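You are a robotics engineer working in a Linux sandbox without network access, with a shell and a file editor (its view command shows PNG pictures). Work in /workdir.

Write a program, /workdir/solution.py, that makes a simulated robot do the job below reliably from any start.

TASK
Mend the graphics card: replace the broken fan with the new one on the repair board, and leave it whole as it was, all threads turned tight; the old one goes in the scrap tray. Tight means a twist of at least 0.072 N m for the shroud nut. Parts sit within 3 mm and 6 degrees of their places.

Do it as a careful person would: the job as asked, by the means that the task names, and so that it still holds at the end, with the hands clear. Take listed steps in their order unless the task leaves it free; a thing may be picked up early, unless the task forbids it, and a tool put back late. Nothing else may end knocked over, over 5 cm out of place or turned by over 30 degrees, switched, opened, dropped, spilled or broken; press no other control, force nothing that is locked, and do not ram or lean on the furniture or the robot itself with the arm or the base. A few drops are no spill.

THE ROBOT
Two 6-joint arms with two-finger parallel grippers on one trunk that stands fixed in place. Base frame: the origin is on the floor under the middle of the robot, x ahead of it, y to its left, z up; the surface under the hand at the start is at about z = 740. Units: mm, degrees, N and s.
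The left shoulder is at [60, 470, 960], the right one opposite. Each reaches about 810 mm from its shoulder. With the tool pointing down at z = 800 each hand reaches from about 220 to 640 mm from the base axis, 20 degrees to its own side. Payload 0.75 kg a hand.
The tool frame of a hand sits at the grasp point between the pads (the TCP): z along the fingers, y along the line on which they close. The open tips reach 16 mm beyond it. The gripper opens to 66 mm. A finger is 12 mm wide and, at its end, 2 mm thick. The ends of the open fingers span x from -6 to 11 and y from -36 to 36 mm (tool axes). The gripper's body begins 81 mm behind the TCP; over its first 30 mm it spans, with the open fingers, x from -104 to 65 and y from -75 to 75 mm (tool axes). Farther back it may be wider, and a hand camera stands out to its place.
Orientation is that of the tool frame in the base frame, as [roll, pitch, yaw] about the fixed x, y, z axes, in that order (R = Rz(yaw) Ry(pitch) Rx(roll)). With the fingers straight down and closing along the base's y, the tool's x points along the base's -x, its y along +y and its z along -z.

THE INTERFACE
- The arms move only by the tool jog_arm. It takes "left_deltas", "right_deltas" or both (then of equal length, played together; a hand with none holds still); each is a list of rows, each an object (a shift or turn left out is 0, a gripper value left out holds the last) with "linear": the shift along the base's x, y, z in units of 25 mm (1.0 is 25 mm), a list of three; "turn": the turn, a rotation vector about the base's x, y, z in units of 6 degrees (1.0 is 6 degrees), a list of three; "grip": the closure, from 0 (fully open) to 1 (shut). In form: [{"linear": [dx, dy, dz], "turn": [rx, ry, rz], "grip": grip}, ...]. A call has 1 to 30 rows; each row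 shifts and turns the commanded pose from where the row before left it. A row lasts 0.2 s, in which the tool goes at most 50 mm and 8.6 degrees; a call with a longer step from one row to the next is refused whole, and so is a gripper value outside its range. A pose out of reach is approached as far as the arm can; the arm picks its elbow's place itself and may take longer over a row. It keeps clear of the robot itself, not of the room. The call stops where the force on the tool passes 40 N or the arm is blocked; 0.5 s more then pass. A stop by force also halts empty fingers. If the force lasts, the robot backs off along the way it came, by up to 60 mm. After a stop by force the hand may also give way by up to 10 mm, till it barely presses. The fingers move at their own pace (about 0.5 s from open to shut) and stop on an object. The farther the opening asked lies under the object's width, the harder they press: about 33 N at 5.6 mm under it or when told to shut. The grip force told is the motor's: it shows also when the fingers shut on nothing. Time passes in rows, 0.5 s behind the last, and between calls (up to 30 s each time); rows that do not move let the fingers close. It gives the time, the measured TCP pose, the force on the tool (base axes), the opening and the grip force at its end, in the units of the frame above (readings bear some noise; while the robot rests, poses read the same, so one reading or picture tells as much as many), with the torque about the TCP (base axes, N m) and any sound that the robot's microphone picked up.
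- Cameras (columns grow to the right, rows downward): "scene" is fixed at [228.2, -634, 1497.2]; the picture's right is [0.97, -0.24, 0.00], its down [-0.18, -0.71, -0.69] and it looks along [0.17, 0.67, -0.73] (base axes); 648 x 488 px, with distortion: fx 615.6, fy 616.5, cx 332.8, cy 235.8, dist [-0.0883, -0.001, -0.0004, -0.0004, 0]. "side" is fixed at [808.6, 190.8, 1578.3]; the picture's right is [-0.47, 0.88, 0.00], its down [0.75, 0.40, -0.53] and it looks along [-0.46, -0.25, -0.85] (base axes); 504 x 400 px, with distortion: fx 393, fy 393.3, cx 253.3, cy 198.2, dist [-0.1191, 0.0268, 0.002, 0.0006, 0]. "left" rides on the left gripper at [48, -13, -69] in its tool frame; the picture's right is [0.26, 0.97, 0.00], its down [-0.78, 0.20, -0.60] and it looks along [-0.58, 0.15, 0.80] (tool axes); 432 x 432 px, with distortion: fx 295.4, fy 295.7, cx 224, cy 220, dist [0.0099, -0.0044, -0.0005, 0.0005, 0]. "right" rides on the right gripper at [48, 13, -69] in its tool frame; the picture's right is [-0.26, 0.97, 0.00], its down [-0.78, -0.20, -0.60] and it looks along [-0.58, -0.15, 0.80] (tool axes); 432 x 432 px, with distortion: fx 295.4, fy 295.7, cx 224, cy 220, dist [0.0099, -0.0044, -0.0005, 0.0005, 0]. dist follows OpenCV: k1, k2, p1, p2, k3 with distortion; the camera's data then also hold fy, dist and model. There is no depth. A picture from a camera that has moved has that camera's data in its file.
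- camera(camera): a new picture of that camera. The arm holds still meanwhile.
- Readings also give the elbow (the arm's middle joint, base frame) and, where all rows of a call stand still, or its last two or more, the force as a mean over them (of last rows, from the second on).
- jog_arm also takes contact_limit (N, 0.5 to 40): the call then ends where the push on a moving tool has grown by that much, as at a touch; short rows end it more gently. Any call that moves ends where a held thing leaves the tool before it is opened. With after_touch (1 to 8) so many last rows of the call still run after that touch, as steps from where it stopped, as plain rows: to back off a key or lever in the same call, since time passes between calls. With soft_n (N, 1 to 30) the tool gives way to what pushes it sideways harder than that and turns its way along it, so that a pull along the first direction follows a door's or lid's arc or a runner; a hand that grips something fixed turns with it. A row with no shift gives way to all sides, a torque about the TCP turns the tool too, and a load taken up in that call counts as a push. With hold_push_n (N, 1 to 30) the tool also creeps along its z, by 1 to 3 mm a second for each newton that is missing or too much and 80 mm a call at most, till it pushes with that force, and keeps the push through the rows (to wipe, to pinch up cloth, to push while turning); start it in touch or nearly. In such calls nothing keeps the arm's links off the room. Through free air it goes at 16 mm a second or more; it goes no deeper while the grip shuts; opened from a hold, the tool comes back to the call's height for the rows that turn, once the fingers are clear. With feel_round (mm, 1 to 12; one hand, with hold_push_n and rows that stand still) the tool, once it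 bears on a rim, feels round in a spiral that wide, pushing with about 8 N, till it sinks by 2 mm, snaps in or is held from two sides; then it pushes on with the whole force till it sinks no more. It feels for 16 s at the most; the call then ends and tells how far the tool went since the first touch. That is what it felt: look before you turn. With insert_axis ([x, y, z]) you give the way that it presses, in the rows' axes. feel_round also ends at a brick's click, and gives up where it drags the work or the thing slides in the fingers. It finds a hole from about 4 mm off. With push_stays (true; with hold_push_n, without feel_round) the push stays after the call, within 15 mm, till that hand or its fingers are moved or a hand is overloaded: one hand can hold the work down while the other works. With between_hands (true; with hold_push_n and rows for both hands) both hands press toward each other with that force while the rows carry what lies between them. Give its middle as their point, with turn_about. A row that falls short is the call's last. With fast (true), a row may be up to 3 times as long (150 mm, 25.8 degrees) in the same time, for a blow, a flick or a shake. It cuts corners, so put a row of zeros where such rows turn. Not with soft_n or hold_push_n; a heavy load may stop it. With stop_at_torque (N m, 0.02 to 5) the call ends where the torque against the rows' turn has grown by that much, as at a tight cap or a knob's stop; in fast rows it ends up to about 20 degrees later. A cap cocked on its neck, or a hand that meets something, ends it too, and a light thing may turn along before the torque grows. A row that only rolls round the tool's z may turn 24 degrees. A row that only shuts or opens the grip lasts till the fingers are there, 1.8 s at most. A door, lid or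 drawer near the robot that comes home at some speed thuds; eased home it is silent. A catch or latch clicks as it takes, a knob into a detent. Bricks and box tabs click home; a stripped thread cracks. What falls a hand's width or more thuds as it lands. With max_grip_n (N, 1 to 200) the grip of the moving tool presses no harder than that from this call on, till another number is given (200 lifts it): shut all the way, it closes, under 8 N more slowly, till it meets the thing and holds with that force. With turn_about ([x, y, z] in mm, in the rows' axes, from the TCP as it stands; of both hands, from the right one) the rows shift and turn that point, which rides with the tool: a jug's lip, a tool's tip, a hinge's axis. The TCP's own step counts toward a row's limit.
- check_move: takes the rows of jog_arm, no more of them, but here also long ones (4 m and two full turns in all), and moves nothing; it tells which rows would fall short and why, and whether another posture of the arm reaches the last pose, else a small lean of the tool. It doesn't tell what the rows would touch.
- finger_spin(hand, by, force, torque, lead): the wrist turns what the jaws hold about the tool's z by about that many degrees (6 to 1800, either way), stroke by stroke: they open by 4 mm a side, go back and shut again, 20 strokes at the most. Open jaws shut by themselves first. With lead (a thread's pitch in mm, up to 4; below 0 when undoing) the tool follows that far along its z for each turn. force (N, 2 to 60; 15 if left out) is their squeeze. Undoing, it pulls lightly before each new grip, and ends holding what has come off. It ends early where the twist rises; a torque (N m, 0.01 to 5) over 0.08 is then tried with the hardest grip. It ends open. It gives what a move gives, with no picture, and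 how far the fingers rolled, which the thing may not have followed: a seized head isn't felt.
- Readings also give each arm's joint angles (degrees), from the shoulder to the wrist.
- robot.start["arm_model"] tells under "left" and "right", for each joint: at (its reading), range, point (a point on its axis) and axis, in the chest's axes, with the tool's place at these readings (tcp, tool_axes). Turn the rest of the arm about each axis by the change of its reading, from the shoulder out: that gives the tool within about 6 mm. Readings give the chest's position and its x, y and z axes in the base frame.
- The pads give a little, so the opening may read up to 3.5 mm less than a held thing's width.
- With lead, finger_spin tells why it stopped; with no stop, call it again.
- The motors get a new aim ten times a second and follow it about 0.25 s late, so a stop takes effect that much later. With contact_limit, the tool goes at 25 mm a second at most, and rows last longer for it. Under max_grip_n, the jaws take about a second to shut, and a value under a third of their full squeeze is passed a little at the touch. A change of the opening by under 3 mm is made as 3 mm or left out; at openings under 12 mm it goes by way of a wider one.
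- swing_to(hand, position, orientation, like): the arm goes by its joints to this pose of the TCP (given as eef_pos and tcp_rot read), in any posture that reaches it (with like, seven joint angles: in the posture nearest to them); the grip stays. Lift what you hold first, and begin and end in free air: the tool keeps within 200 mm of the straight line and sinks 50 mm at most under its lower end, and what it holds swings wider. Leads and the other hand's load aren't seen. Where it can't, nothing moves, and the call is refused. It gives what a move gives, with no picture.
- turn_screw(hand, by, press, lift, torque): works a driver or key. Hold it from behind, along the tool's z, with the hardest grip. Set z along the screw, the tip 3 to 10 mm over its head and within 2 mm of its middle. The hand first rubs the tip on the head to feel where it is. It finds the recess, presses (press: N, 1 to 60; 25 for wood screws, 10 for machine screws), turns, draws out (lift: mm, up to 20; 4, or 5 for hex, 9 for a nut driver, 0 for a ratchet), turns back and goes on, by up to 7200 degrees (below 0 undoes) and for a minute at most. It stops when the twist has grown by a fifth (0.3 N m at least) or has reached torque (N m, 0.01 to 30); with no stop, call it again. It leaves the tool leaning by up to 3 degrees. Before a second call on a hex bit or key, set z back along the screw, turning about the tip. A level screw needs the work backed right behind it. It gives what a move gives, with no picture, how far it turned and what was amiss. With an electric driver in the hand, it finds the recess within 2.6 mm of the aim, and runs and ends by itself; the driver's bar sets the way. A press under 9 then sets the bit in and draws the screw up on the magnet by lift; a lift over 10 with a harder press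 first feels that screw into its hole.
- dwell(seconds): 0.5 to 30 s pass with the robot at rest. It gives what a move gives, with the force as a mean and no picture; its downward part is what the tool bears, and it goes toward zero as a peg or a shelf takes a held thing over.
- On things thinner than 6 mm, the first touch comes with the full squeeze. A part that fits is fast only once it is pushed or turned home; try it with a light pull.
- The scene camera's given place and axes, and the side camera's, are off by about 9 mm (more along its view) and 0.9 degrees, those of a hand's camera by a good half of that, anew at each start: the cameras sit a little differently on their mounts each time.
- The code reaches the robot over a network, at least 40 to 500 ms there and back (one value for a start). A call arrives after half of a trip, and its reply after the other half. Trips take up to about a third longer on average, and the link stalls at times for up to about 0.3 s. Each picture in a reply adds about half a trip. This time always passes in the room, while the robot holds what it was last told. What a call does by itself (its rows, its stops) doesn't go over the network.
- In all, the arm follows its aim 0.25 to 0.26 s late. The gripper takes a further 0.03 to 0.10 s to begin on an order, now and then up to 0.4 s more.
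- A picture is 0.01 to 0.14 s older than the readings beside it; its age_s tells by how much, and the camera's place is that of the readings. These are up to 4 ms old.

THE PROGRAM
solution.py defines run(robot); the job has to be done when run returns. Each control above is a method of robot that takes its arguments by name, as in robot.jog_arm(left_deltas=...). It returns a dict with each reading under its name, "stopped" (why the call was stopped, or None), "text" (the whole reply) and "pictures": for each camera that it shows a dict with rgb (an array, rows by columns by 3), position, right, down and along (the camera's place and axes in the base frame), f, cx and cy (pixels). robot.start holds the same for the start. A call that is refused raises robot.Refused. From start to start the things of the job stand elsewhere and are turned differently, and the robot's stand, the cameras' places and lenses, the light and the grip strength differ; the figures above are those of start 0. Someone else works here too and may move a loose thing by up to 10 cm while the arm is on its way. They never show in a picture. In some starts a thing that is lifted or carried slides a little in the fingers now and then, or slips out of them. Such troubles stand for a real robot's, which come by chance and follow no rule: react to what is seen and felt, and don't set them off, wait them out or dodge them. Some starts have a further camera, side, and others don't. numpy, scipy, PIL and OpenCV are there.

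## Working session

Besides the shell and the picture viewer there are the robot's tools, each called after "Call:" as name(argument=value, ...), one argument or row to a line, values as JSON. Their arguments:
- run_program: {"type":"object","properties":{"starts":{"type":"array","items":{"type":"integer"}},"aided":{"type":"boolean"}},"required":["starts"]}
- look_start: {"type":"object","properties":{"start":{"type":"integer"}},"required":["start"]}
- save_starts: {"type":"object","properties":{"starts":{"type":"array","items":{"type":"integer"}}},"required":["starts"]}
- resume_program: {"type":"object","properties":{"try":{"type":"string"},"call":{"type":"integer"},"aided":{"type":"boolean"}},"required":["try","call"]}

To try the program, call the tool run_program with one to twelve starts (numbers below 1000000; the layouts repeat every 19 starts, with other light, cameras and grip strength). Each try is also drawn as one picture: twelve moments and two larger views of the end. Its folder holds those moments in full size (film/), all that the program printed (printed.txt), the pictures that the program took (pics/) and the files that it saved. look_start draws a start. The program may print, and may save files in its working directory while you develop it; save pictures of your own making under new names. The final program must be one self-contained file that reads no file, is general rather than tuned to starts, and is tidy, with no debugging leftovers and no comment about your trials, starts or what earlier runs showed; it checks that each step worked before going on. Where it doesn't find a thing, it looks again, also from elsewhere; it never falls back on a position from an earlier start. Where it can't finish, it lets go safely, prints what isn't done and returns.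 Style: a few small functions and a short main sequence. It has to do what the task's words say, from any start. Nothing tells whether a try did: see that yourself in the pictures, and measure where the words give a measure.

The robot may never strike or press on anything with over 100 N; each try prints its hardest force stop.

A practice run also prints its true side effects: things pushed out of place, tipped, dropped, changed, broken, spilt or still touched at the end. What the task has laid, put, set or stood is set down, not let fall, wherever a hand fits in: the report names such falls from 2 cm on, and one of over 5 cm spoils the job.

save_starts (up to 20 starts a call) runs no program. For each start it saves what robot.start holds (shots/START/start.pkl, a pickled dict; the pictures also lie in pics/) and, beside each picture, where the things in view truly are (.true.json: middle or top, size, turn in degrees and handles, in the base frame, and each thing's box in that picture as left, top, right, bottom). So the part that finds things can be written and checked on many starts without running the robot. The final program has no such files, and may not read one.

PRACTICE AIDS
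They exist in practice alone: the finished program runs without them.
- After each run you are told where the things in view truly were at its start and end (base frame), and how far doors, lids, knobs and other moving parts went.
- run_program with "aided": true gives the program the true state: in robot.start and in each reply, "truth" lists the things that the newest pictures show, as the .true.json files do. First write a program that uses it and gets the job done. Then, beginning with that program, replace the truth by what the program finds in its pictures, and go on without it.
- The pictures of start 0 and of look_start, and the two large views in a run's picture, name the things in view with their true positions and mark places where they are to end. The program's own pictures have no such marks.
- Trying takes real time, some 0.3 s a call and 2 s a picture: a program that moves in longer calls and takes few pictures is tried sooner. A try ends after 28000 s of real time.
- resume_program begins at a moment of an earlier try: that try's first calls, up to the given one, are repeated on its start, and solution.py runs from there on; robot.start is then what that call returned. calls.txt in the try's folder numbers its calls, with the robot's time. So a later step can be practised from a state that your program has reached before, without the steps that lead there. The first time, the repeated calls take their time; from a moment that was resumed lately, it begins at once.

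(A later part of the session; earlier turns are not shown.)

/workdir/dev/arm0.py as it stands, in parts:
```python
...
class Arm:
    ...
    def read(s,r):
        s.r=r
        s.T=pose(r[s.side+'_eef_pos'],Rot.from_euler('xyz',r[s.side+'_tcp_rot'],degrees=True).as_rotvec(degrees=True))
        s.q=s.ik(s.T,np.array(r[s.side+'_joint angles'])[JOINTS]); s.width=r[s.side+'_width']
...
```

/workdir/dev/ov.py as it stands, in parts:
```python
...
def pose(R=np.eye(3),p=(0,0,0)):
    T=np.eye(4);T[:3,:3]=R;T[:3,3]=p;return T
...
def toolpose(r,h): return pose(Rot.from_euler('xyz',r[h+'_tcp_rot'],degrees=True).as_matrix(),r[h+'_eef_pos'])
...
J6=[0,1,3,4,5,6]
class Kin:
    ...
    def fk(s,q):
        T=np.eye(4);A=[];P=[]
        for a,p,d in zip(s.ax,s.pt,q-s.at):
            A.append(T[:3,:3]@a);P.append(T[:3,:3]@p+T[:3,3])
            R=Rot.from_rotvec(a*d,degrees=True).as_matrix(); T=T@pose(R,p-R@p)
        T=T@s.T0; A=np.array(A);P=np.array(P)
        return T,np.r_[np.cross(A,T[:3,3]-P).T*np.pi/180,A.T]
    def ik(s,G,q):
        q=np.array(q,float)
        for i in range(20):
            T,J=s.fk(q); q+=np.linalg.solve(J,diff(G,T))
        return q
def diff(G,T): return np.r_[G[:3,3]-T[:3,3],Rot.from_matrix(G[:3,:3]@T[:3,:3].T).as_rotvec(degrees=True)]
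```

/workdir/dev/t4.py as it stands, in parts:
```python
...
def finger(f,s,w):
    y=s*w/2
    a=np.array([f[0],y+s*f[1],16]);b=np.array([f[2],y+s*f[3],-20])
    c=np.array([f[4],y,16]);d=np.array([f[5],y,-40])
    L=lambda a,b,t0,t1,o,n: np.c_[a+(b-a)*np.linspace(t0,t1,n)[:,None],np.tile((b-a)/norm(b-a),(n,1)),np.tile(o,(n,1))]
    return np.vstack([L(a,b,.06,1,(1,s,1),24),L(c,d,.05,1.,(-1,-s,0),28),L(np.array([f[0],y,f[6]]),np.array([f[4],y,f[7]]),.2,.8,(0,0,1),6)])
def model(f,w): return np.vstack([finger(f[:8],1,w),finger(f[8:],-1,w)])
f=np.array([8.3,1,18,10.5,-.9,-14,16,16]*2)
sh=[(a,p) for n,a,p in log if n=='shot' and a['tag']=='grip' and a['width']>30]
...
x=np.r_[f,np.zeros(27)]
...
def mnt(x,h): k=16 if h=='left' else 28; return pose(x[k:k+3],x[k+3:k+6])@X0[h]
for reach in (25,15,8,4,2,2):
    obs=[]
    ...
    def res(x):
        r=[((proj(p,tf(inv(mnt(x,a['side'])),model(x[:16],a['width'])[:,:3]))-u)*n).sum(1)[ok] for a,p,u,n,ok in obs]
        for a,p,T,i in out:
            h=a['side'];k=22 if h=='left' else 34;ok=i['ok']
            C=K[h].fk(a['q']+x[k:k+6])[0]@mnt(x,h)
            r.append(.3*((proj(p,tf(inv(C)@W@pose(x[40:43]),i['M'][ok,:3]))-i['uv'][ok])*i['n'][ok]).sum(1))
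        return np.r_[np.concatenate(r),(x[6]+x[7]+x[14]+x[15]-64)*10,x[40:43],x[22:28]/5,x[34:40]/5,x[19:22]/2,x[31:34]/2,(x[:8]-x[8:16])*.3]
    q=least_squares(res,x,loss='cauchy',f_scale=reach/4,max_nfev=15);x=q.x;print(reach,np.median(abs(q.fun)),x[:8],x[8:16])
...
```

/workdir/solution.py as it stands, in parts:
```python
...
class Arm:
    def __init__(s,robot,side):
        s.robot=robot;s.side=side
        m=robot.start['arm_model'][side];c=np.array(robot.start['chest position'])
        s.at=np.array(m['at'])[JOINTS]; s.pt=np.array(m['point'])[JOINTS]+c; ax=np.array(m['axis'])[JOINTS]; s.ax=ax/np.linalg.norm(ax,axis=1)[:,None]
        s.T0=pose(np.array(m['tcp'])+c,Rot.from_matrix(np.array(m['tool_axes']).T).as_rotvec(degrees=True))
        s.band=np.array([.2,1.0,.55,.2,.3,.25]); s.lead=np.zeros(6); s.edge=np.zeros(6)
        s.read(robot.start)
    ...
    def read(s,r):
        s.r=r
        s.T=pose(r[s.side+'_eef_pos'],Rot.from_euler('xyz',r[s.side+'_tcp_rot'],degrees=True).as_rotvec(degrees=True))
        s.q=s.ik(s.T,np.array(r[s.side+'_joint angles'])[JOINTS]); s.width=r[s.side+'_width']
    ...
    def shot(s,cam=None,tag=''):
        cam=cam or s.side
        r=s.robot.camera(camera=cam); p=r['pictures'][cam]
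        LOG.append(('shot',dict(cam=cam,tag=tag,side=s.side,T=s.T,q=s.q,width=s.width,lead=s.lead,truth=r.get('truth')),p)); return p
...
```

View /workdir/a.png

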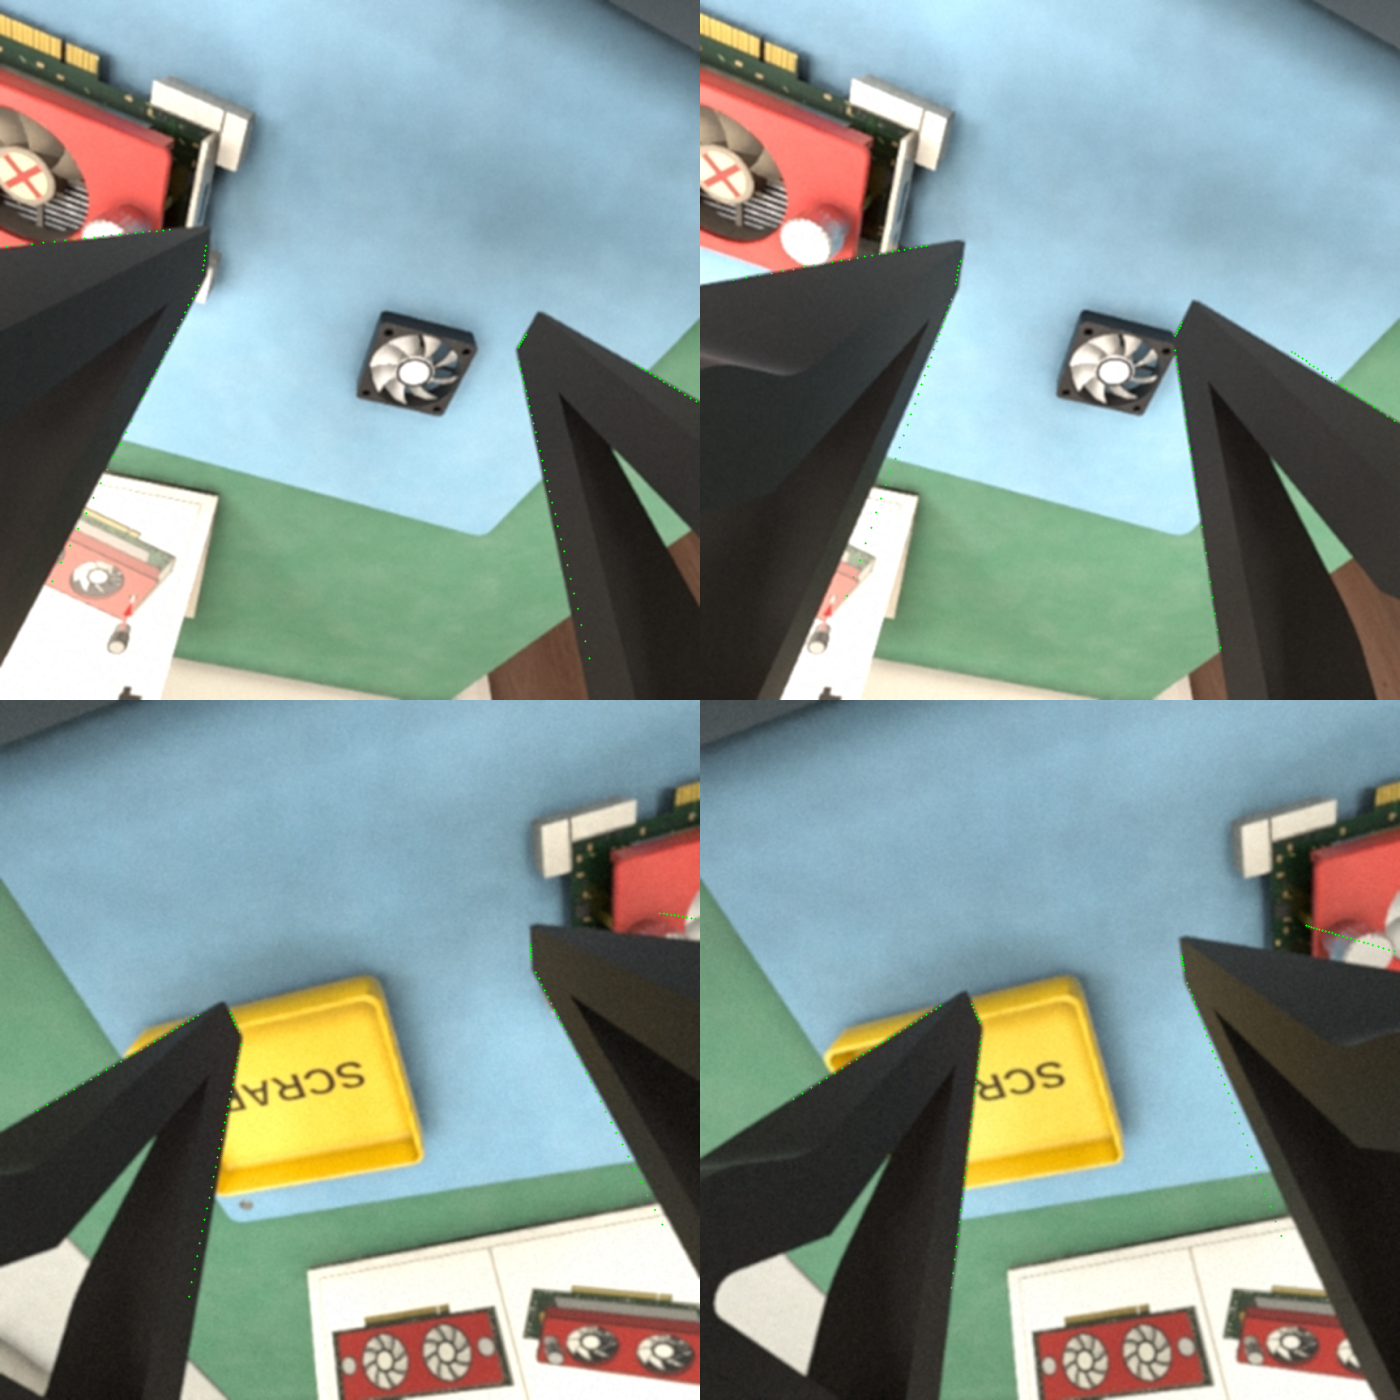

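```bash
cd /workdir; python3 - <<'EOF'
s=open('dev/t4.py').read()
s=s.replace("c=np.array([f[4],y,16]);d=np.array([f[5],y,-40])","c=np.array([f[4],y+s*f[8],16]);d=np.array([f[5],y+s*f[9],-40])")
s=s.replace("np.array([f[0],y,f[6]]),np.array([f[4],y,f[7]])","np.array([f[10],y+s*f[11],f[6]]),np.array([f[4],y+s*f[8],f[7]])")
s=s.replace("finger(f[8:],-1,w)","finger(f[:12],-1,w)").replace("finger(f[:8],1,w)","finger(f[:12],1,w)")
s=s.replace("f=np.array([8.3,1,18,10.5,-.9,-14,16,16]*2)","f=np.array([8.3,1.5,16,16,-.9,-11,16,16,0,3,8.3,0,0,0,0,0])")
s=s.replace("(x[6]+x[7]+x[14]+x[15]-64)*10","(x[6]+x[7]-32)*10,(x[10]-x[0])*10,x[12:16],(x[:12]-f[:12])*reach/10").replace(",(x[:8]-x[8:16])*.3]","]")
s=s.replace("(25,15,8,4,2,2)","(20,15,10,6,4,2,2)")
open('dev/t4.py','w').write(s)
EOF
python3 dev/t4.py
```

```text
20 0.10625090681181217 [  8.54   1.76  16.24  16.5   -0.91 -19.63  16.18  15.81] [-0.11  5.04  8.53  0.05 -0.    0.    0.    0.  ]
15 0.10086422957483435 [  8.46   1.91  16.09  16.82  -0.99 -20.72  16.21  15.78] [-0.09  5.34  8.45  0.07 -0.   -0.    0.   -0.  ]
10 0.09663490726424775 [  8.41   2.05  16.    17.09  -0.99 -20.91  16.21  15.79] [-0.1   5.4   8.41  0.04 -0.    0.   -0.   -0.  ]
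6 0.09523780416227413 [  8.35   2.23  15.91  17.35  -0.97 -21.07  16.19  15.8 ] [-0.11  5.46  8.35  0.01  0.   -0.    0.    0.  ]
4 0.09477596613992884 [  8.32   2.33  15.87  17.46  -0.96 -21.14  16.18  15.82] [-0.11  5.48  8.32 -0.    0.   -0.    0.   -0.  ]
2 0.09387042282381386 [  8.31   2.36  15.87  17.49  -0.95 -21.16  16.16  15.84] [-0.12  5.49  8.31 -0.01  0.    0.   -0.   -0.  ]
2 0.09325794603927035 [  8.31   2.37  15.86  17.49  -0.95 -21.17  16.16  15.84] [-0.12  5.49  8.31 -0.01  0.    0.    0.   -0.  ]
[ 0.93 -1.52  1.21  0.25 -0.07 -0.46] [ 0.64 -0.33  0.47  0.4  -1.83  7.11]
[ 3.21 -3.74 -6.22 -0.03 -0.04  0.26] [-1.62 -0.09 -0.15  2.25  1.73 -2.59] [-0.07 -0.64 -0.01]
```

View /workdir/a.png

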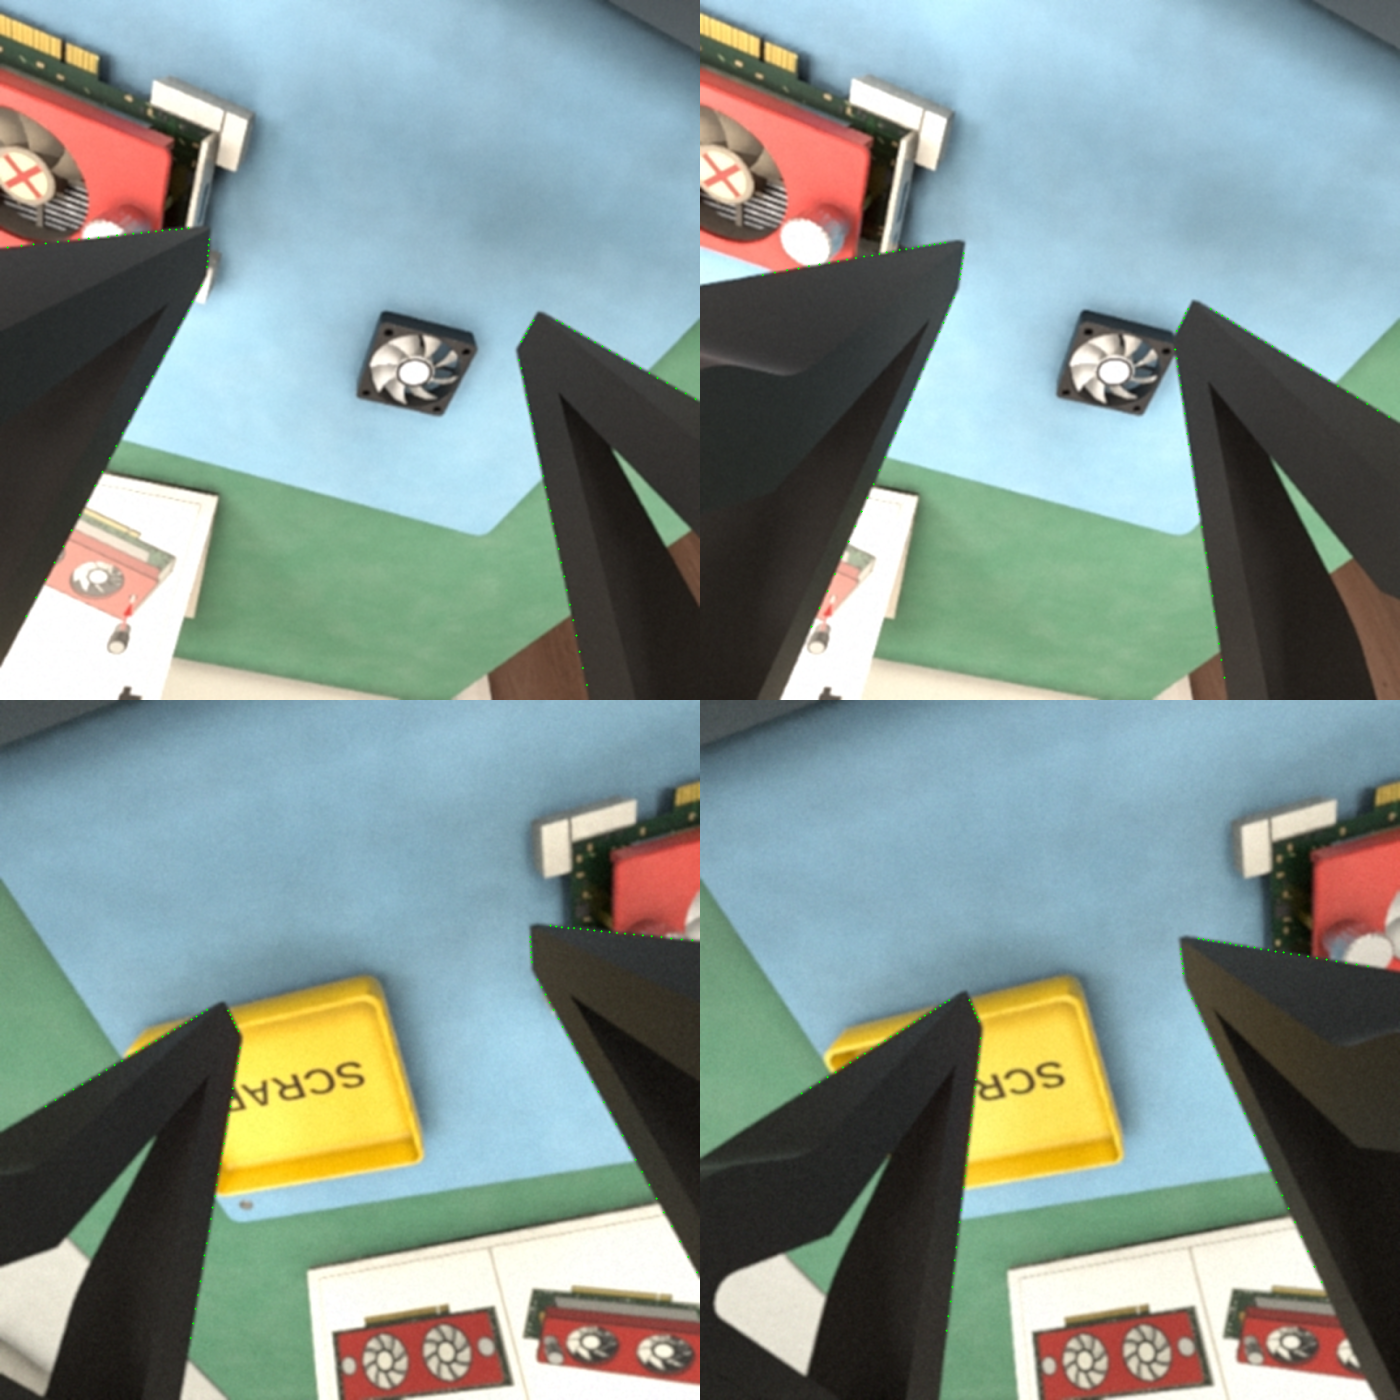

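```bash
cd /workdir; cat > dev/t5.py <<'EOF'
import sys; sys.path.insert(0,'dev')
from ov import *
from scipy.optimize import least_squares
np.set_printoptions(precision=2,suppress=True,linewidth=180)
for s,run in ((11,'004_start11'),(5,'003_start5')):
  st=pickle.load(open(f'shots/{s}/start.pkl','rb')); log=pickle.load(open(f'runs/{run}/log.pkl','rb'))
  for h in ['left','right'][:2 if s==11 else 1]:
    k=Kin(st,h); C=toolpose(st,h); C[:3,:3]=np.diag([-1,1,-1.]); D=[];E=[]
    for name,a,r in log:
        if name!='jog_arm' or h+'_deltas' not in a: continue
        for row in a[h+'_deltas']:
            C=pose(Rot.from_rotvec(np.array(row.get('turn',[0,0,0]))*6,degrees=True).as_matrix()@C[:3,:3],C[:3,3]+np.array(row.get('linear',[0,0,0]))*25)
        qr=np.array(r[h+'_joint angles'])[J6]; E.append(diff(toolpose(r,h),k.fk(qr)[0]))
        q=k.ik(toolpose(r,h),qr); qc=k.ik(C,qr);J=k.fk(q)[1]
        D.append((qc-q,J,np.array(r[h+'_ft_force']),np.array(r[h+'_wrist_torque'])))
    print(h,'fk mismatch',np.mean(E,0),np.std(E,0))
    for mode in ('wrist','tcp','full'):
        def res(x):
            r=[]
            for off,J,F,T in D:
                off=off+np.linalg.solve(J,np.r_[x[3:6],0,0,0]); Jl=J[:3]*57.3/1000
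                if mode=='wrist': Jl=Jl+np.cross(J[3:].T,[0,0,.2]).T
                if mode=='full': tau=Jl.T@F+J[3:].T@T; tau=tau[:3]
                else: tau=Jl[:,:3].T@F
                r.append(tau+x[:3]*off[:3]+x[6:9])
            return np.r_[np.concatenate(r),x[6:9]*.1]
        q=least_squares(res,np.zeros(9));print(mode,q.x,np.std(q.fun[:-3].reshape(-1,3),axis=0))
EOF
python3 dev/t5.py
```

```text
left fk mismatch [ 0.09 -0.15  0.12 -0.02 -0.   -0.01] [0.26 0.2  0.29 0.05 0.04 0.04]
wrist [ 0.14  1.75  0.87 -2.88 -3.36  7.01 -0.01  0.88  0.69] [0.33 0.54 0.61]
tcp [ 0.21  0.15  3.04  1.62 -0.73  5.93  0.09 -0.01  2.22] [0.33 0.98 1.63]
full [ 0.22  0.19  2.88  1.08 -0.85  5.68  0.07 -0.01  1.9 ] [0.32 0.87 1.57]
right fk mismatch [ 0.24  0.04  0.14  0.   -0.   -0.01] [0.23 0.26 0.28 0.05 0.04 0.06]
wrist [ 0.7   2.    1.49 -1.77  1.94  6.49 -0.3   1.25  0.39] [0.24 0.38 0.53]
tcp [ 0.83  0.51  3.81  0.34 -0.43  2.57 -0.02  0.02 -0.78] [0.24 0.83 1.25]
full [ 0.84  0.51  3.74 -0.19 -0.51  2.46 -0.08  0.02 -1.19] [0.24 0.76 1.17]
left fk mismatch [-0.04  0.05  0.3   0.   -0.    0.02] [0.29 0.24 0.29 0.06 0.05 0.05]
wrist [ 0.83  1.79  1.55 20.63 16.96 38.19  2.5   5.8   4.13] [0.25 0.52 0.45]
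tcp [ 0.91 -0.26  3.38 -3.64 16.53 99.3   0.83 -3.    3.82] [0.25 0.95 1.02]
full [  0.92  -0.15   2.9  -18.15  12.72 120.44  -0.59  -2.22   0.39] [0.25 0.8  0.97]
```

```bash
cd /workdir; cat > dev/core.py <<'EOF'
import cv2
import numpy as np
from numpy.linalg import inv, norm
from scipy.ndimage import gaussian_filter1d, map_coordinates
from scipy.spatial.transform import Rotation


# ---------------------------------------------------------------- poses

def pose(place=(0, 0, 0), turn=(0, 0, 0)):
    """A 4 x 4 pose from a place and a rotation vector in degrees."""
    T = np.eye(4)
    T[:3, :3] = cv2.Rodrigues(np.radians(np.array(turn, float)))[0]
    T[:3, 3] = place
    return T


def turn_of(R):
    return Rotation.from_matrix(R[:3, :3]).as_rotvec(degrees=True)


def gap(goal, T):
    """The shift and the turn that take pose T to the goal."""
    return np.r_[goal[:3, 3] - T[:3, 3], turn_of(goal[:3, :3] @ T[:3, :3].T)]


def carry(T, points):
    return np.asarray(points, float) @ T[:3, :3].T + T[:3, 3]


def raised(T, height):
    return pose((0, 0, height)) @ T


def flat(place, yaw=0):
    return pose(place, (0, 0, yaw))


def downward(place, yaw=0, lean=0):
    """The tool pointing down; a lean takes the wrist to the camera's side."""
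    return flat(place, yaw) @ pose(turn=(0, 180 - lean, 0))


def heading(T):
    return np.degrees(np.arctan2(-T[0, 1], T[1, 1]))


def between(A, B, share):
    """The pose part way from A to B; the heading never passes through 180."""
    a, b = heading(A), heading(B)
    start, end = flat((0, 0, 0), -a) @ A, flat((0, 0, 0), -b) @ B
    T = flat((0, 0, 0), a + (b - a) * share) @ pose(turn=gap(end, start)[3:] * share) @ start
    T[:3, 3] = A[:3, 3] + (B[:3, 3] - A[:3, 3]) * share
    return T


# ---------------------------------------------------------------- outlines
# An outline has a row for each sample: point, direction along the edge, direction out of the thing.

def line(a, b, out, step=2.5):
    a, b = np.array(a, float), np.array(b, float)
    count = max(2, int(norm(b - a) / step))
    share = (np.arange(count)[:, None] + 0.5) / count
    return np.c_[a + (b - a) * share, np.tile(np.r_[(b - a) / norm(b - a), out], (count, 1))]


def ring(middle, radius, sign=1, count=40):
    angle = np.arange(count) * 2 * np.pi / count
    out = np.c_[np.cos(angle), np.sin(angle), 0 * angle]
    return np.c_[np.array(middle) + radius * out, np.cross((0, 0, 1), out), sign * out]


def rectangle(x, y, z, corner):
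    return np.vstack([line((s * x, corner - y, z), (s * x, y - corner, z), (s, 0, 0)) for s in (-1, 1)]
                     + [line((corner - x, s * y, z), (x - corner, s * y, z), (0, s, 0)) for s in (-1, 1)])


def facing(outline, eye):
    """Which samples have their wall turned to the eye."""
    sight = eye - outline[:, :3]
    return (sight * outline[:, 6:]).sum(1) > 0.03 * norm(sight, axis=1)


def silhouette(outline, eye, depth):
    """The outline of an upright prism: walls that face the eye end at their foot."""
    seen = outline.copy()
    seen[facing(outline, eye), 2] -= depth
    return seen


def finger_outline(width):
    edges = []
    for s in (-1, 1):
        y = s * width / 2
        edges += [line((8.7, y + s * 3.1, 14.2), (15.9, y + s * 17.5, -20), (1, s, 1), 1.5),
                  line((-1.9, y + s * 0.15, 13.4), (-21.2, y + s * 5.5, -40), (-1, -s, 0), 2),
                  line((7, y, 16.1), (0.4, y - s * 0.1, 15.9), (0, 0, 1), 0.8)]
    return [("dark", np.vstack(edges))]


def finger_bodies(width):
    corners = np.array([(8.3, 0, 16), (8.3, 2.4, 16), (-1, 0, 16), (-1, 2.4, 16), (20, 5.5, -40),
                        (20, 26, -40), (-21, 5.5, -40), (-27, 7, -56), (-27, 30, -56), (16, 7, -56)])
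    return [(corners + (0, width / 2, 0)) * (1, s, 1) for s in (-1, 1)]


# ---------------------------------------------------------------- pictures

class Picture:
    """A camera's picture, with the means to fit outlines to its edges."""

    def __init__(self, data):
        self.rgb = data["rgb"]
        self.focal = np.array([data["f"], data.get("fy", data["f"])])
        self.centre = np.array([data["cx"], data["cy"]])
        self.dist = np.array(data.get("dist", np.zeros(5)), float)
        self.given = pose(data["position"], turn_of(np.c_[data["right"], data["down"], data["along"]]))
        self.hidden = np.zeros(self.rgb.shape[:2], np.uint8)
        r, g, b = np.moveaxis(self.rgb.astype(np.float32), 2, 0)
        self.layers = {"red": r - g, "dark": -12 * np.sqrt(np.maximum(np.maximum(r, g), b)),
                       "pale": r, "bright": (r + g + b) / 3}

    def project(self, points):
        """Pixels of points that are given in the camera's frame."""
        k1, k2, p1, p2, k3 = self.dist
        x, y = (points[:, :2] / np.maximum(points[:, 2:], 1)).T
        rr = np.minimum(x * x + y * y, 2)
        radial = 1 + rr * (k1 + rr * (k2 + rr * k3))
        return np.c_[x * radial + 2 * p1 * x * y + p2 * (rr + 2 * x * x),
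                     y * radial + 2 * p2 * x * y + p1 * (rr + 2 * y * y)] * self.focal + self.centre

    def hide(self, view, points):
        hull = cv2.convexHull(self.project(carry(view, points)).clip(-3000, 3000).astype(np.int32))
        cv2.fillConvexPoly(self.hidden, hull, 1)
        cv2.polylines(self.hidden, [hull], True, 1, 6)

    def shows(self, pixels):
        cell = np.round(pixels).astype(int)
        within = cell.clip(4, np.array(self.hidden.shape[::-1]) - 5)
        return (cell == within).all(1) & (self.hidden[within[:, 1], within[:, 0]] == 0)

    def trace(self, view, outline):
        """Pixels and outward normals of an outline."""
        pixels, along, out = (self.project(carry(view, outline[:, :3] + 0.2 * step))
                              for step in (0, outline[:, 3:6], outline[:, 6:]))
        normals = (along - pixels)[:, ::-1] * (1, -1)
        normals *= np.sign((normals * (out - pixels)).sum(1, keepdims=True))
        return pixels, normals / (norm(normals, axis=1, keepdims=True) + 1e-9)

    def edges(self, layer, pixels, normals, reach):
        """How far along each normal the layer falls off; NaN where it doesn't."""
        steps = np.arange(-reach - 2, reach + 2.1, 0.5)
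        probes = pixels[:, None] + steps[:, None] * normals[:, None]
        aside = normals[:, None, ::-1] * (1, -1)
        profile = sum(map_coordinates(self.layers[layer], (probes + k * aside).T[::-1], order=1, mode="nearest")
                      for k in (-1, 0, 1)).T / 3
        fall = -2 * gaussian_filter1d(profile, 1.4, axis=1, order=1)
        before, here, after = fall[:, 3:-5], fall[:, 4:-4], fall[:, 5:-3]
        peaks = here * ((here >= before) & (here >= after) & (here > 4)) * np.exp(-0.5 * (steps[4:-4] / reach) ** 2)
        best = np.arange(len(pixels)), peaks.argmax(1)
        bend = np.minimum(before[best] - 2 * here[best] + after[best], -1e-6)
        offset = steps[4:-4][best[1]] + 0.25 * (before[best] - after[best]) / bend
        return np.where(peaks[best] > 0, offset, np.nan)

    def match(self, view, shape, reach):
        """The visible samples of a shape, with the edge pixels found for them and their normals."""
        found = [np.zeros((0, 7))]
        for layer, outline in shape(inv(view)[:3, 3]):
            pixels, normals = self.trace(view, outline)
            seen = self.shows(pixels)
            if seen.any():
                offset = self.edges(layer, pixels[seen], normals[seen], reach)
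                found.append(np.c_[outline[seen, :3], pixels[seen] + offset[:, None] * normals[seen], normals[seen]])
        return np.vstack(found)

    def miss(self, view, found):
        return ((found[:, 3:5] - self.project(carry(view, found[:, :3]))) * found[:, 5:]).sum(1)


def fit(sights, guess, spread, reach, start=None):
    """Refines parameters, known as guess with covariance spread, until shapes lie on their edges.

    A sight is (picture, view, shape): view(x) is the shape's pose in the camera's frame, and
    shape(eye) gives its outlines. Returns the parameters, their covariance, and for how many
    samples, and what share of those in view, an edge lies within a pixel.
    """
    x, prior = np.array(guess if start is None else start, float), inv(spread)
    for reach in [r for r in (20, 14, 10, 7, 5, 3.5, 2.5, 2) if r <= reach]:
        found = [picture.match(view(x), shape, reach) for picture, view, shape in sights]

        def misses(values):
            return np.concatenate([picture.miss(view(values), f) for (picture, view, _), f in zip(sights, found)])

        miss = misses(x)
        known = np.isfinite(miss)
        slope = np.stack([(miss - misses(x + step))[known] / 0.01 for step in np.eye(len(x)) * 0.01], 1)
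        change = np.zeros(len(x))
        for scale in reach / np.array([1, 2, 3, 3.5, 3.5]):
            weight = (1 + ((miss[known] - slope @ change) / scale) ** 2) ** -2 / (reach / 2) ** 2
            information = slope.T @ (slope * weight[:, None]) + prior
            change = np.linalg.solve(information, slope.T @ (weight * miss[known]) - prior @ (x - guess))
        x = x + change
    hits = int((np.abs(misses(x)) < 1).sum())
    return x, inv(information), hits, hits / max(len(miss), 1)


def best_start(sight, guess, spread, count=600):
    """Of many parameters drawn around the guess, those that put the shape most nearly on edges."""
    picture, view, shape = sight
    draws = np.random.default_rng(0).multivariate_normal(guess, spread, count)
    scores = np.zeros(count)
    for layer, outline in shape(inv(view(guess))[:3, 3]):
        smooth = cv2.GaussianBlur(picture.layers[layer], (0, 0), 3)
        slope = np.dstack(np.gradient(smooth)[::-1])
        for i, x in enumerate(draws):
            pixels, normals = picture.trace(view(x), outline)
            seen = picture.shows(pixels)
            columns, rows = np.round(pixels[seen]).astype(int).T
            scores[i] += (-(slope[rows, columns] * normals[seen]).sum(1)).clip(0, 8).sum()
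    return draws[np.argsort(-scores)[:6]]


def search(sights, guess, spread):
    """A fit from the best of several starts, for a guess that is only rough."""
    fits = [fit(sights, guess, spread, 14, start) for start in best_start(sights[0], guess, spread)]
    return max(fits, key=lambda result: result[2])


# ---------------------------------------------------------------- arms

JOINTS = [0, 1, 3, 4, 5, 6]
FRICTION = np.array([0.17, 1.0, 0.52, 0.2, 0.25, 0.22])   # degrees by which each joint trails its command
OFFSETS = np.array([1.2, 0.8, 0.8, 2.5, 2.5, 5.0])        # degrees by which each joint's reading may be off


class Arm:
    """One arm and its camera. Poses are true poses in the card's frame."""

    def __init__(self, robot, side, base):
        self.robot, self.side = robot, side
        model, chest = robot.start["arm_model"][side], np.array(robot.start["chest position"])
        self.at = np.array(model["at"])[JOINTS]
        self.range = np.array(model["range"])[JOINTS]
        self.points = np.array(model["point"])[JOINTS] + chest
        self.axes = np.array(model["axis"])[JOINTS]
        self.axes /= norm(self.axes, axis=1, keepdims=True)
        self.tcp = pose(model["tcp"] + chest, turn_of(np.array(model["tool_axes"]).T))
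        self.errors = np.r_[np.zeros(6), base]
        self.spread = np.diag(np.r_[OFFSETS, 12, 12, 5, 3] ** 2)
        self.trail = np.array([-FRICTION, FRICTION])
        self.q = np.array(model["at"])[JOINTS]
        self.read(robot.start)
        self.command = self.reading.copy()
        self.mount = inv(self.reading) @ Picture(robot.start["pictures"][side]).given

    def chain(self, q):
        """The tool's pose in the base frame at these joint angles, and its change per degree."""
        T, axes, points = np.eye(4), [], []
        for axis, point, angle in zip(self.axes, self.points, q - self.at):
            axes.append(T[:3, :3] @ axis)
            points.append(carry(T, point))
            joint = pose(point, axis * angle)
            joint[:3, 3] -= joint[:3, :3] @ point
            T = T @ joint
        T = T @ self.tcp
        return T, np.r_[np.radians(np.cross(axes, T[:3, 3] - points)).T, np.transpose(axes)]

    def solve(self, goal, q):
        """The joint angles, near q, for a pose in the base frame."""
        for _ in range(40):
            T, slope = self.chain(q)
            step = np.linalg.solve(slope.T @ slope + 1e-3 * np.eye(6), slope.T @ gap(goal, T))
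            q = (q + step / max(1, np.abs(step).max() / 12)).clip(*self.range.T)
            if np.abs(step).max() < 0.003:
                break
        return q

    def placed(self, errors):
        return flat(errors[6:9], errors[9]) @ self.chain(self.q + errors[:6])[0]

    @property
    def tool(self):
        return self.placed(self.errors)

    def angles_for(self, goal, near):
        offsets = self.errors[:6]
        return self.solve(inv(flat(self.errors[6:9], self.errors[9])) @ goal, near + offsets) - offsets

    def read(self, reply):
        self.reply, before = reply, self.q
        turn = Rotation.from_euler("xyz", reply[self.side + "_tcp_rot"], degrees=True)
        self.reading = pose(reply[self.side + "_eef_pos"], turn.as_rotvec(degrees=True))
        self.q = self.solve(self.reading, np.array(reply[self.side + "_joint angles"])[JOINTS])
        self.width = reply[self.side + "_width"]
        self.spread[:6, :6] += np.diag(np.minimum(0.03 + 0.01 * np.abs(self.q - before), 0.15) ** 2)
        return reply

    def jog(self, rows, **options):
        for first in range(0, len(rows), 30):
            self.read(self.robot.jog_arm(**{self.side + "_deltas": rows[first:first + 30]}, **options))
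            if self.reply["stopped"]:
                self.command = self.reading.copy()
                break
        return self.reply

    def rows_to(self, q):
        """The rows that take the command to these joint angles."""
        goal = self.chain(q)[0]
        step, self.command = gap(goal, self.command), goal
        count = int(max(norm(step[:3]) / 48, norm(step[3:]) / 8.4)) + 1
        return [{"linear": list(step[:3] / 25 / count), "turn": list(step[3:] / 6 / count)} for _ in range(count)]

    def steer(self, goal, step=30, free=True):
        """One straight move, with each joint's command leading it by what its friction takes."""
        start, q, first = self.tool, self.q, self.q
        count = int(max(norm(gap(goal, start)[:3]) / step, abs(heading(goal) - heading(start)) / 7.5,
                        norm(goal[:3, 2] - start[:3, 2]) * 10)) + 1
        least = 0.2 / norm(self.chain(q)[1] * np.c_[[1, 1, 1, 1.2, 1.2, 1.2]], axis=0) / count
        lead, rows = (self.solve(self.command, q) - q).clip(*self.trail), []
        for i in range(1, count + 1):
            onward = self.angles_for(between(start, goal, i / count), q)
            way = np.sign(onward - q) * (np.abs(onward - q) > least)
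            lead = np.choose(way.astype(int) + 1, [self.trail[0], lead, self.trail[1]])
            if i == 1 and count > 1:
                rows += self.rows_to(q + lead * 0.8)
            q = np.where(way == 0, q, onward) if count == 1 else onward
            rows += self.rows_to(q + lead)
        self.jog(rows)
        if free and not self.reply["stopped"]:
            self.learn_friction(way * (np.abs(self.q - first) > 0.12), count > 2)

    def learn_friction(self, way, far):
        lead = self.solve(self.command, self.q) - self.q
        for joint, value in enumerate(lead):
            low, high = self.trail[:, joint]
            edge = 1 if value > high else 0 if value < low else {1: 1, -1: 0}.get(way[joint])
            if edge is not None:
                width = high - low if far else abs(value - self.trail[1 - edge, joint])
                width = np.clip((width + high - low) / 2, 1.2 * FRICTION[joint], 2.8 * FRICTION[joint])
                self.trail[:, joint] = (value - width, value) if edge else (value, value + width)

    def go(self, goal, within=0.6, step=30):
        for _ in range(6):
            self.steer(goal, step)
            miss = gap(goal, self.tool)
            if norm(miss[:3]) < within and norm(miss[3:]) < max(within, 0.6):
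                break

    def open(self, width, **options):
        return self.jog([{"grip": float(np.clip(1 - width / 66, 0, 1))}], **options)

    def picture(self):
        picture = Picture(self.robot.camera(camera=self.side)["pictures"][self.side])
        for body in finger_bodies(self.width):
            picture.hide(inv(self.mount), body)
        return picture

    def calibrate(self):
        """Finds how the camera sits on its mount, from the fingers at two openings."""
        sights, given = [], self.mount
        for width in (38, 66):
            self.open(width)
            outline = finger_outline(self.width)
            picture = Picture(self.robot.camera(camera=self.side)["pictures"][self.side])
            sights.insert(0, (picture, lambda x: inv(given @ pose(x[:3], x[3:])), lambda eye, o=outline: o))
        x, _, hits, share = search(sights, np.zeros(6), np.diag([3.5] * 3 + [0.5] * 3) ** 2)
        self.mount = given @ pose(x[:3], x[3:])
        return share

    def locate(self, picture, shape, rough=False):
        """Corrects the arm's errors from a picture of a shape that is fixed in the card's frame."""
        sights = [(picture, lambda x: inv(self.placed(x) @ self.mount), shape)]
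        result = search(sights, self.errors, self.spread) if rough else fit(sights, self.errors, self.spread, 7)
        self.errors, self.spread = result[:2]
        return result[2:]
EOF
cat > dev/dbg.py <<'EOF'


# ======================= DEV ONLY
import pickle, time, traceback
np.set_printoptions(precision=2, suppress=True, linewidth=200)
LOG = []
class Proxy:
    def __init__(s, robot):
        s._r = robot; s.start = robot.start; s.Refused = robot.Refused; s.n = 0; LOG.append(('start', {}, robot.start))
    def __getattr__(s, name):
        def f(**k):
            r = getattr(s._r, name)(**k); s.n += 1; LOG.append((name, k, r))
            if r.get('stopped'): print('  #', s.n, name, 'STOPPED', r['stopped'])
            extra = [l for l in r['text'].split('\n') if not l.startswith(('time', 'left_', 'right_', 'chest', 'taken', 'left joints allow', 'right joints allow'))]
            if extra: print('  #', s.n, name, {a: b for a, b in k.items() if 'deltas' not in a}, extra)
            return r
        return f
STATE = []
_go = Arm.go
def go(s, goal, *a, **k):
    n = s.robot.n; r = _go(s, goal, *a, **k)
    print('  go', s.side, goal[:3, 3], 'calls', s.robot.n - n, 'miss', gap(goal, s.tool), '#', s.robot.n); return r
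Arm.go = go
_pic = Arm.picture
def pic(s, *a, **k):
    p = _pic(s, *a, **k); p.n = s.robot.n
    STATE.append(dict(n=p.n, side=s.side, q=s.q.copy(), errors=s.errors.copy(), spread=s.spread.copy(), mount=s.mount.copy(), tool=s.tool, width=s.width)); return p
Arm.picture = pic
_loc = Arm.locate
def loc(s, p, *a, **k):
    T = s.tool; r = _loc(s, p, *a, **k)
    print('  locate', s.side, '#', s.robot.n, r, 'jump', gap(s.tool, T), 'err', s.errors); STATE[-1]['located'] = s.tool; return r
Arm.locate = loc
_run = run
def run(robot):
    t = time.time(); c = time.process_time()
    try: _run(Proxy(robot))
    except Exception: traceback.print_exc(); print(traceback.format_exc())
    print('real', time.time() - t, 'cpu', time.process_time() - c)
    pickle.dump((LOG, STATE), open('log.pkl', 'wb'))
EOF
cat > dev/exp1.py <<'EOF'

def shroud_shape(eye):
    o=np.vstack([rectangle(29.05,78.1,41,4)]+[ring((0,s*31,41),22.85,-1) for s in (-1,1)])
    return [("red",o[~facing(o,eye)])]
def run(robot):
    C=np.array([t['centre'] for t in robot.start['truth'] if t['name']=='fan shroud'][0]);C[2]=748
    L,R=[Arm(robot,s,np.r_[-C,0]) for s in ('left','right')]
    for A,sg in ((L,1),(R,-1)): A.go(downward((-30,sg*250,200)),5)
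    for A,sg in ((L,1),(R,-1)):
        A.go(downward((-30,sg*150,150)),5); m=A.mount; print('calib',A.calibrate(),gap(A.mount,m))
        A.go(downward((0,sg*40,150)),5); A.locate(A.picture(),shroud_shape,True)
        A.go(downward((0,sg*69,110),-90*sg),2); A.locate(A.picture(),shroud_shape)
        A.open(36)
        A.go(downward((0,sg*69,85),-90*sg)); A.locate(A.picture(),shroud_shape)
        A.go(downward((0,sg*69,85),-90*sg))
        A.go(downward((0,sg*69,62),-90*sg),step=4); A.locate(A.picture(),shroud_shape)
        for k in range(4):
            r=A.read(robot.finger_spin(hand=A.side,by=-900,lead=-1.0)); print(r['text']); print(A.tool[:3,3],heading(A.tool),A.tool[:3,2],A.width)
            A.command=A.reading.copy(); A.picture()
            if A.width<18: break
        A.go(raised(A.tool,20),2,step=4); A.picture(); robot.camera(camera='scene')
        A.go(downward((-80,sg*130,90),-90*sg),2); A.picture()
        A.go(downward((-80,sg*130,20),-90*sg),1,step=8); A.picture()
        A.open(36); A.picture()
        A.go(downward((-80,sg*130,80),-90*sg),3,step=8); A.picture()
        A.go(downward((-30,sg*250,200)),5)
    A=L;sg=1
    A.open(66)
    A.go(downward((0,0,90),-90),2); A.locate(A.picture(),shroud_shape)
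    A.go(downward((0,0,65),-90)); A.locate(A.picture(),shroud_shape)
    A.go(downward((0,0,65),-90))
    A.go(downward((0,0,45),-90),step=4); A.locate(A.picture(),shroud_shape)
    A.open(0); print(A.width); A.picture()
    A.go(downward((0,0,65),-90),1,step=2); A.picture()
    A.go(downward((0,0,85),-90),2,step=4); A.picture()
    A.go(downward((-90,0,85),-90),2); A.picture()
    A.go(downward((-90,0,17),-90),1,step=8); A.picture()
    A.open(66)
    A.go(downward((-90,0,70),-90),2,step=6); A.picture()
    for p,y in (((0,31,110),-90),((0,31,70),0),((0,0,110),0),((0,69,80),0),((0,31,70),90),((0,31,62),-90),((0,31,62),-90)):
        A.go(downward(p,y)); A.picture()
    A.go(downward((0,31,42),-90),step=4); A.picture()
    A.open(0); print(A.width); A.picture()
    A.go(downward((0,31,55),-90),1,step=2); A.picture()
    A.go(downward((0,31,75),-90),2,step=4); A.picture()
    A.go(downward((80,100,75),-90),2)
    A.go(downward((80,100,16),-90),1,step=8); A.open(66)
    A.go(downward((80,100,80),-90),3,step=8)
    for p,y in (((0,31,110),-90),((0,31,70),0),((0,0,110),0),((0,69,80),0),((0,31,70),90),((0,31,62),-90),((0,-10,70),-90)):
        A.go(downward(p,y),2); A.picture()
EOF
cat dev/core.py dev/exp1.py dev/dbg.py > solution.py
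```

```text
(no output)
```

Call:
run_program(
  starts=[9],
  aided=true,
)

```text
start 9: the program ran to its end; ended at 593 s after 315 calls; force stops 2, the hardest at 48 N; side effects: gpu was pushed out of place; gpu shroud is still touched; picture: runs/005_start9/film.png
truly, at the start (base frame, mm): fan shroud middle [343.0, 22.0, 783.0], turned -90.0 degrees; fan middle [365.0, 238.0, 754.0], turned -73.0 degrees; fan middle [343.0, -9.0, 780.0], turned -90.0 degrees; shroud nut middle [343.0, 91.0, 799.0], turned -90.0 degrees; shroud nut middle [343.0, -47.0, 799.0], turned -90.0 degrees; broken fan middle [343.0, 53.0, 780.0], turned -90.0 degrees; scrap tray top [403.0, -213.0, 752.0], turned -90.0 degrees; scrap tray middle [403.0, -213.0, 760.0], turned -90.0 degrees; graphics card middle [339.0, 23.0, 777.0], turned -90.0 degrees; repair board middle [363.0, 22.0, 752.0], turned -90.0 degrees; graphics card leaflet middle [687.0, 28.0, 873.0], turned -81.0 degrees
truly, at the end (base frame, mm): fan shroud middle [234.0, 101.0, 776.0], turned -135.0 degrees; fan middle [366.0, 238.0, 754.0], turned -73.0 degrees; fan middle [211.0, 78.0, 770.0], turned -135.0 degrees; shroud nut middle [280.0, 149.0, 800.0], turned 89.0 degrees; shroud nut middle [183.0, 52.0, 785.0], turned -135.0 degrees; broken fan middle [255.0, 122.0, 776.0], turned -135.0 degrees; scrap tray top [404.0, -213.0, 752.0], turned -90.0 degrees; repair board middle [364.0, 22.0, 752.0], turned -90.0 degrees; graphics card middle [232.0, 104.0, 770.0], turned -135.0 degrees; scrap tray middle [404.0, -213.0, 760.0], turned -90.0 degrees; graphics card leaflet middle [687.0, 28.0, 873.0], turned -81.0 degrees
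rdest at 48 N']
  # 278 jog_arm {} ['stops so far: 13, the hardest at 48 N']
  # 279 jog_arm {} ['stops so far: 13, the hardest at 48 N']
  # 280 jog_arm {} ['stops so far: 13, the hardest at 48 N']
  # 281 jog_arm {} ['stops so far: 13, the hardest at 48 N']
  # 282 jog_arm {} ['stops so far: 13, the hardest at 48 N']
  go left [ 0. 31. 70.] calls 6 miss [ 0.77  0.66 -0.26  0.22 -0.29 -0.42] # 282
  # 284 jog_arm {} ['stops so far: 13, the hardest at 48 N']
  # 285 jog_arm {} ['stops so far: 13, the hardest at 48 N']
  # 286 jog_arm {} ['stops so far: 13, the hardest at 48 N']
  go left [  0.   0. 110.] calls 3 miss [-0.03 -1.12  1.11 -0.19  0.2   0.04] # 286
  # 288 jog_arm {} ['stops so far: 13, the hardest at 48 N']
  # 289 jog_arm {} ['stops so far: 13, the hardest at 48 N']
  # 290 jog_arm {} ['stops so far: 13, the hardest at 48 N']
  # 291 jog_arm {} ['stops so far: 13, the hardest at 48 N']
  # 292 jog_arm {} ['stops so far: 13, the hardest at 48 N']
  # 293 jog_arm {} ['stops so far: 13, the hardest at 48 N']
  go left [ 0. 69. 80.] calls 6 miss [ 0.13 -0.41  0.42 -0.37 -0.06  0.06] # 293
  # 295 jog_arm {} ['stops so far: 13, the hardest at 48 N']
  # 296 jog_arm {} ['stops so far: 13, the hardest at 48 N']
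  # 297 jog_arm {} ['stops so far: 13, the hardest at 48 N']
  # 298 jog_arm {} ['stops so far: 13, the hardest at 48 N']
  # 299 jog_arm {} ['stops so far: 13, the hardest at 48 N']
  # 300 jog_arm {} ['stops so far: 13, the hardest at 48 N']
  go left [ 0. 31. 70.] calls 6 miss [ 1.22  1.15 -0.56  0.05  0.36  8.05] # 300
  # 302 jog_arm {} ['stops so far: 13, the hardest at 48 N']
  # 303 jog_arm {} ['stops so far: 13, the hardest at 48 N']
  # 304 jog_arm {} ['stops so far: 13, the hardest at 48 N']
  # 305 jog_arm {} ['stops so far: 13, the hardest at 48 N']
  # 306 jog_arm {} ['stops so far: 13, the hardest at 48 N']
  # 307 jog_arm {} ['stops so far: 13, the hardest at 48 N']
  go left [ 0. 31. 62.] calls 6 miss [ 0.47 -4.2   4.7  -0.28 -0.06  0.08] # 307
  # 309 jog_arm {} ['stops so far: 13, the hardest at 48 N']
  # 310 jog_arm {} ['stops so far: 13, the hardest at 48 N']
  # 311 jog_arm {} ['stops so far: 13, the hardest at 48 N']
  # 312 jog_arm {} ['stops so far: 13, the hardest at 48 N']
  # 313 jog_arm {} ['stops so far: 13, the hardest at 48 N']
  # 314 jog_arm {} ['stops so far: 13, the hardest at 48 N']
  go left [  0. -10.  70.] calls 6 miss [-1.29 -0.36  1.06  0.16  0.25  0.05] # 314
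real 1054.3950583934784 cpu 5.655450049
```

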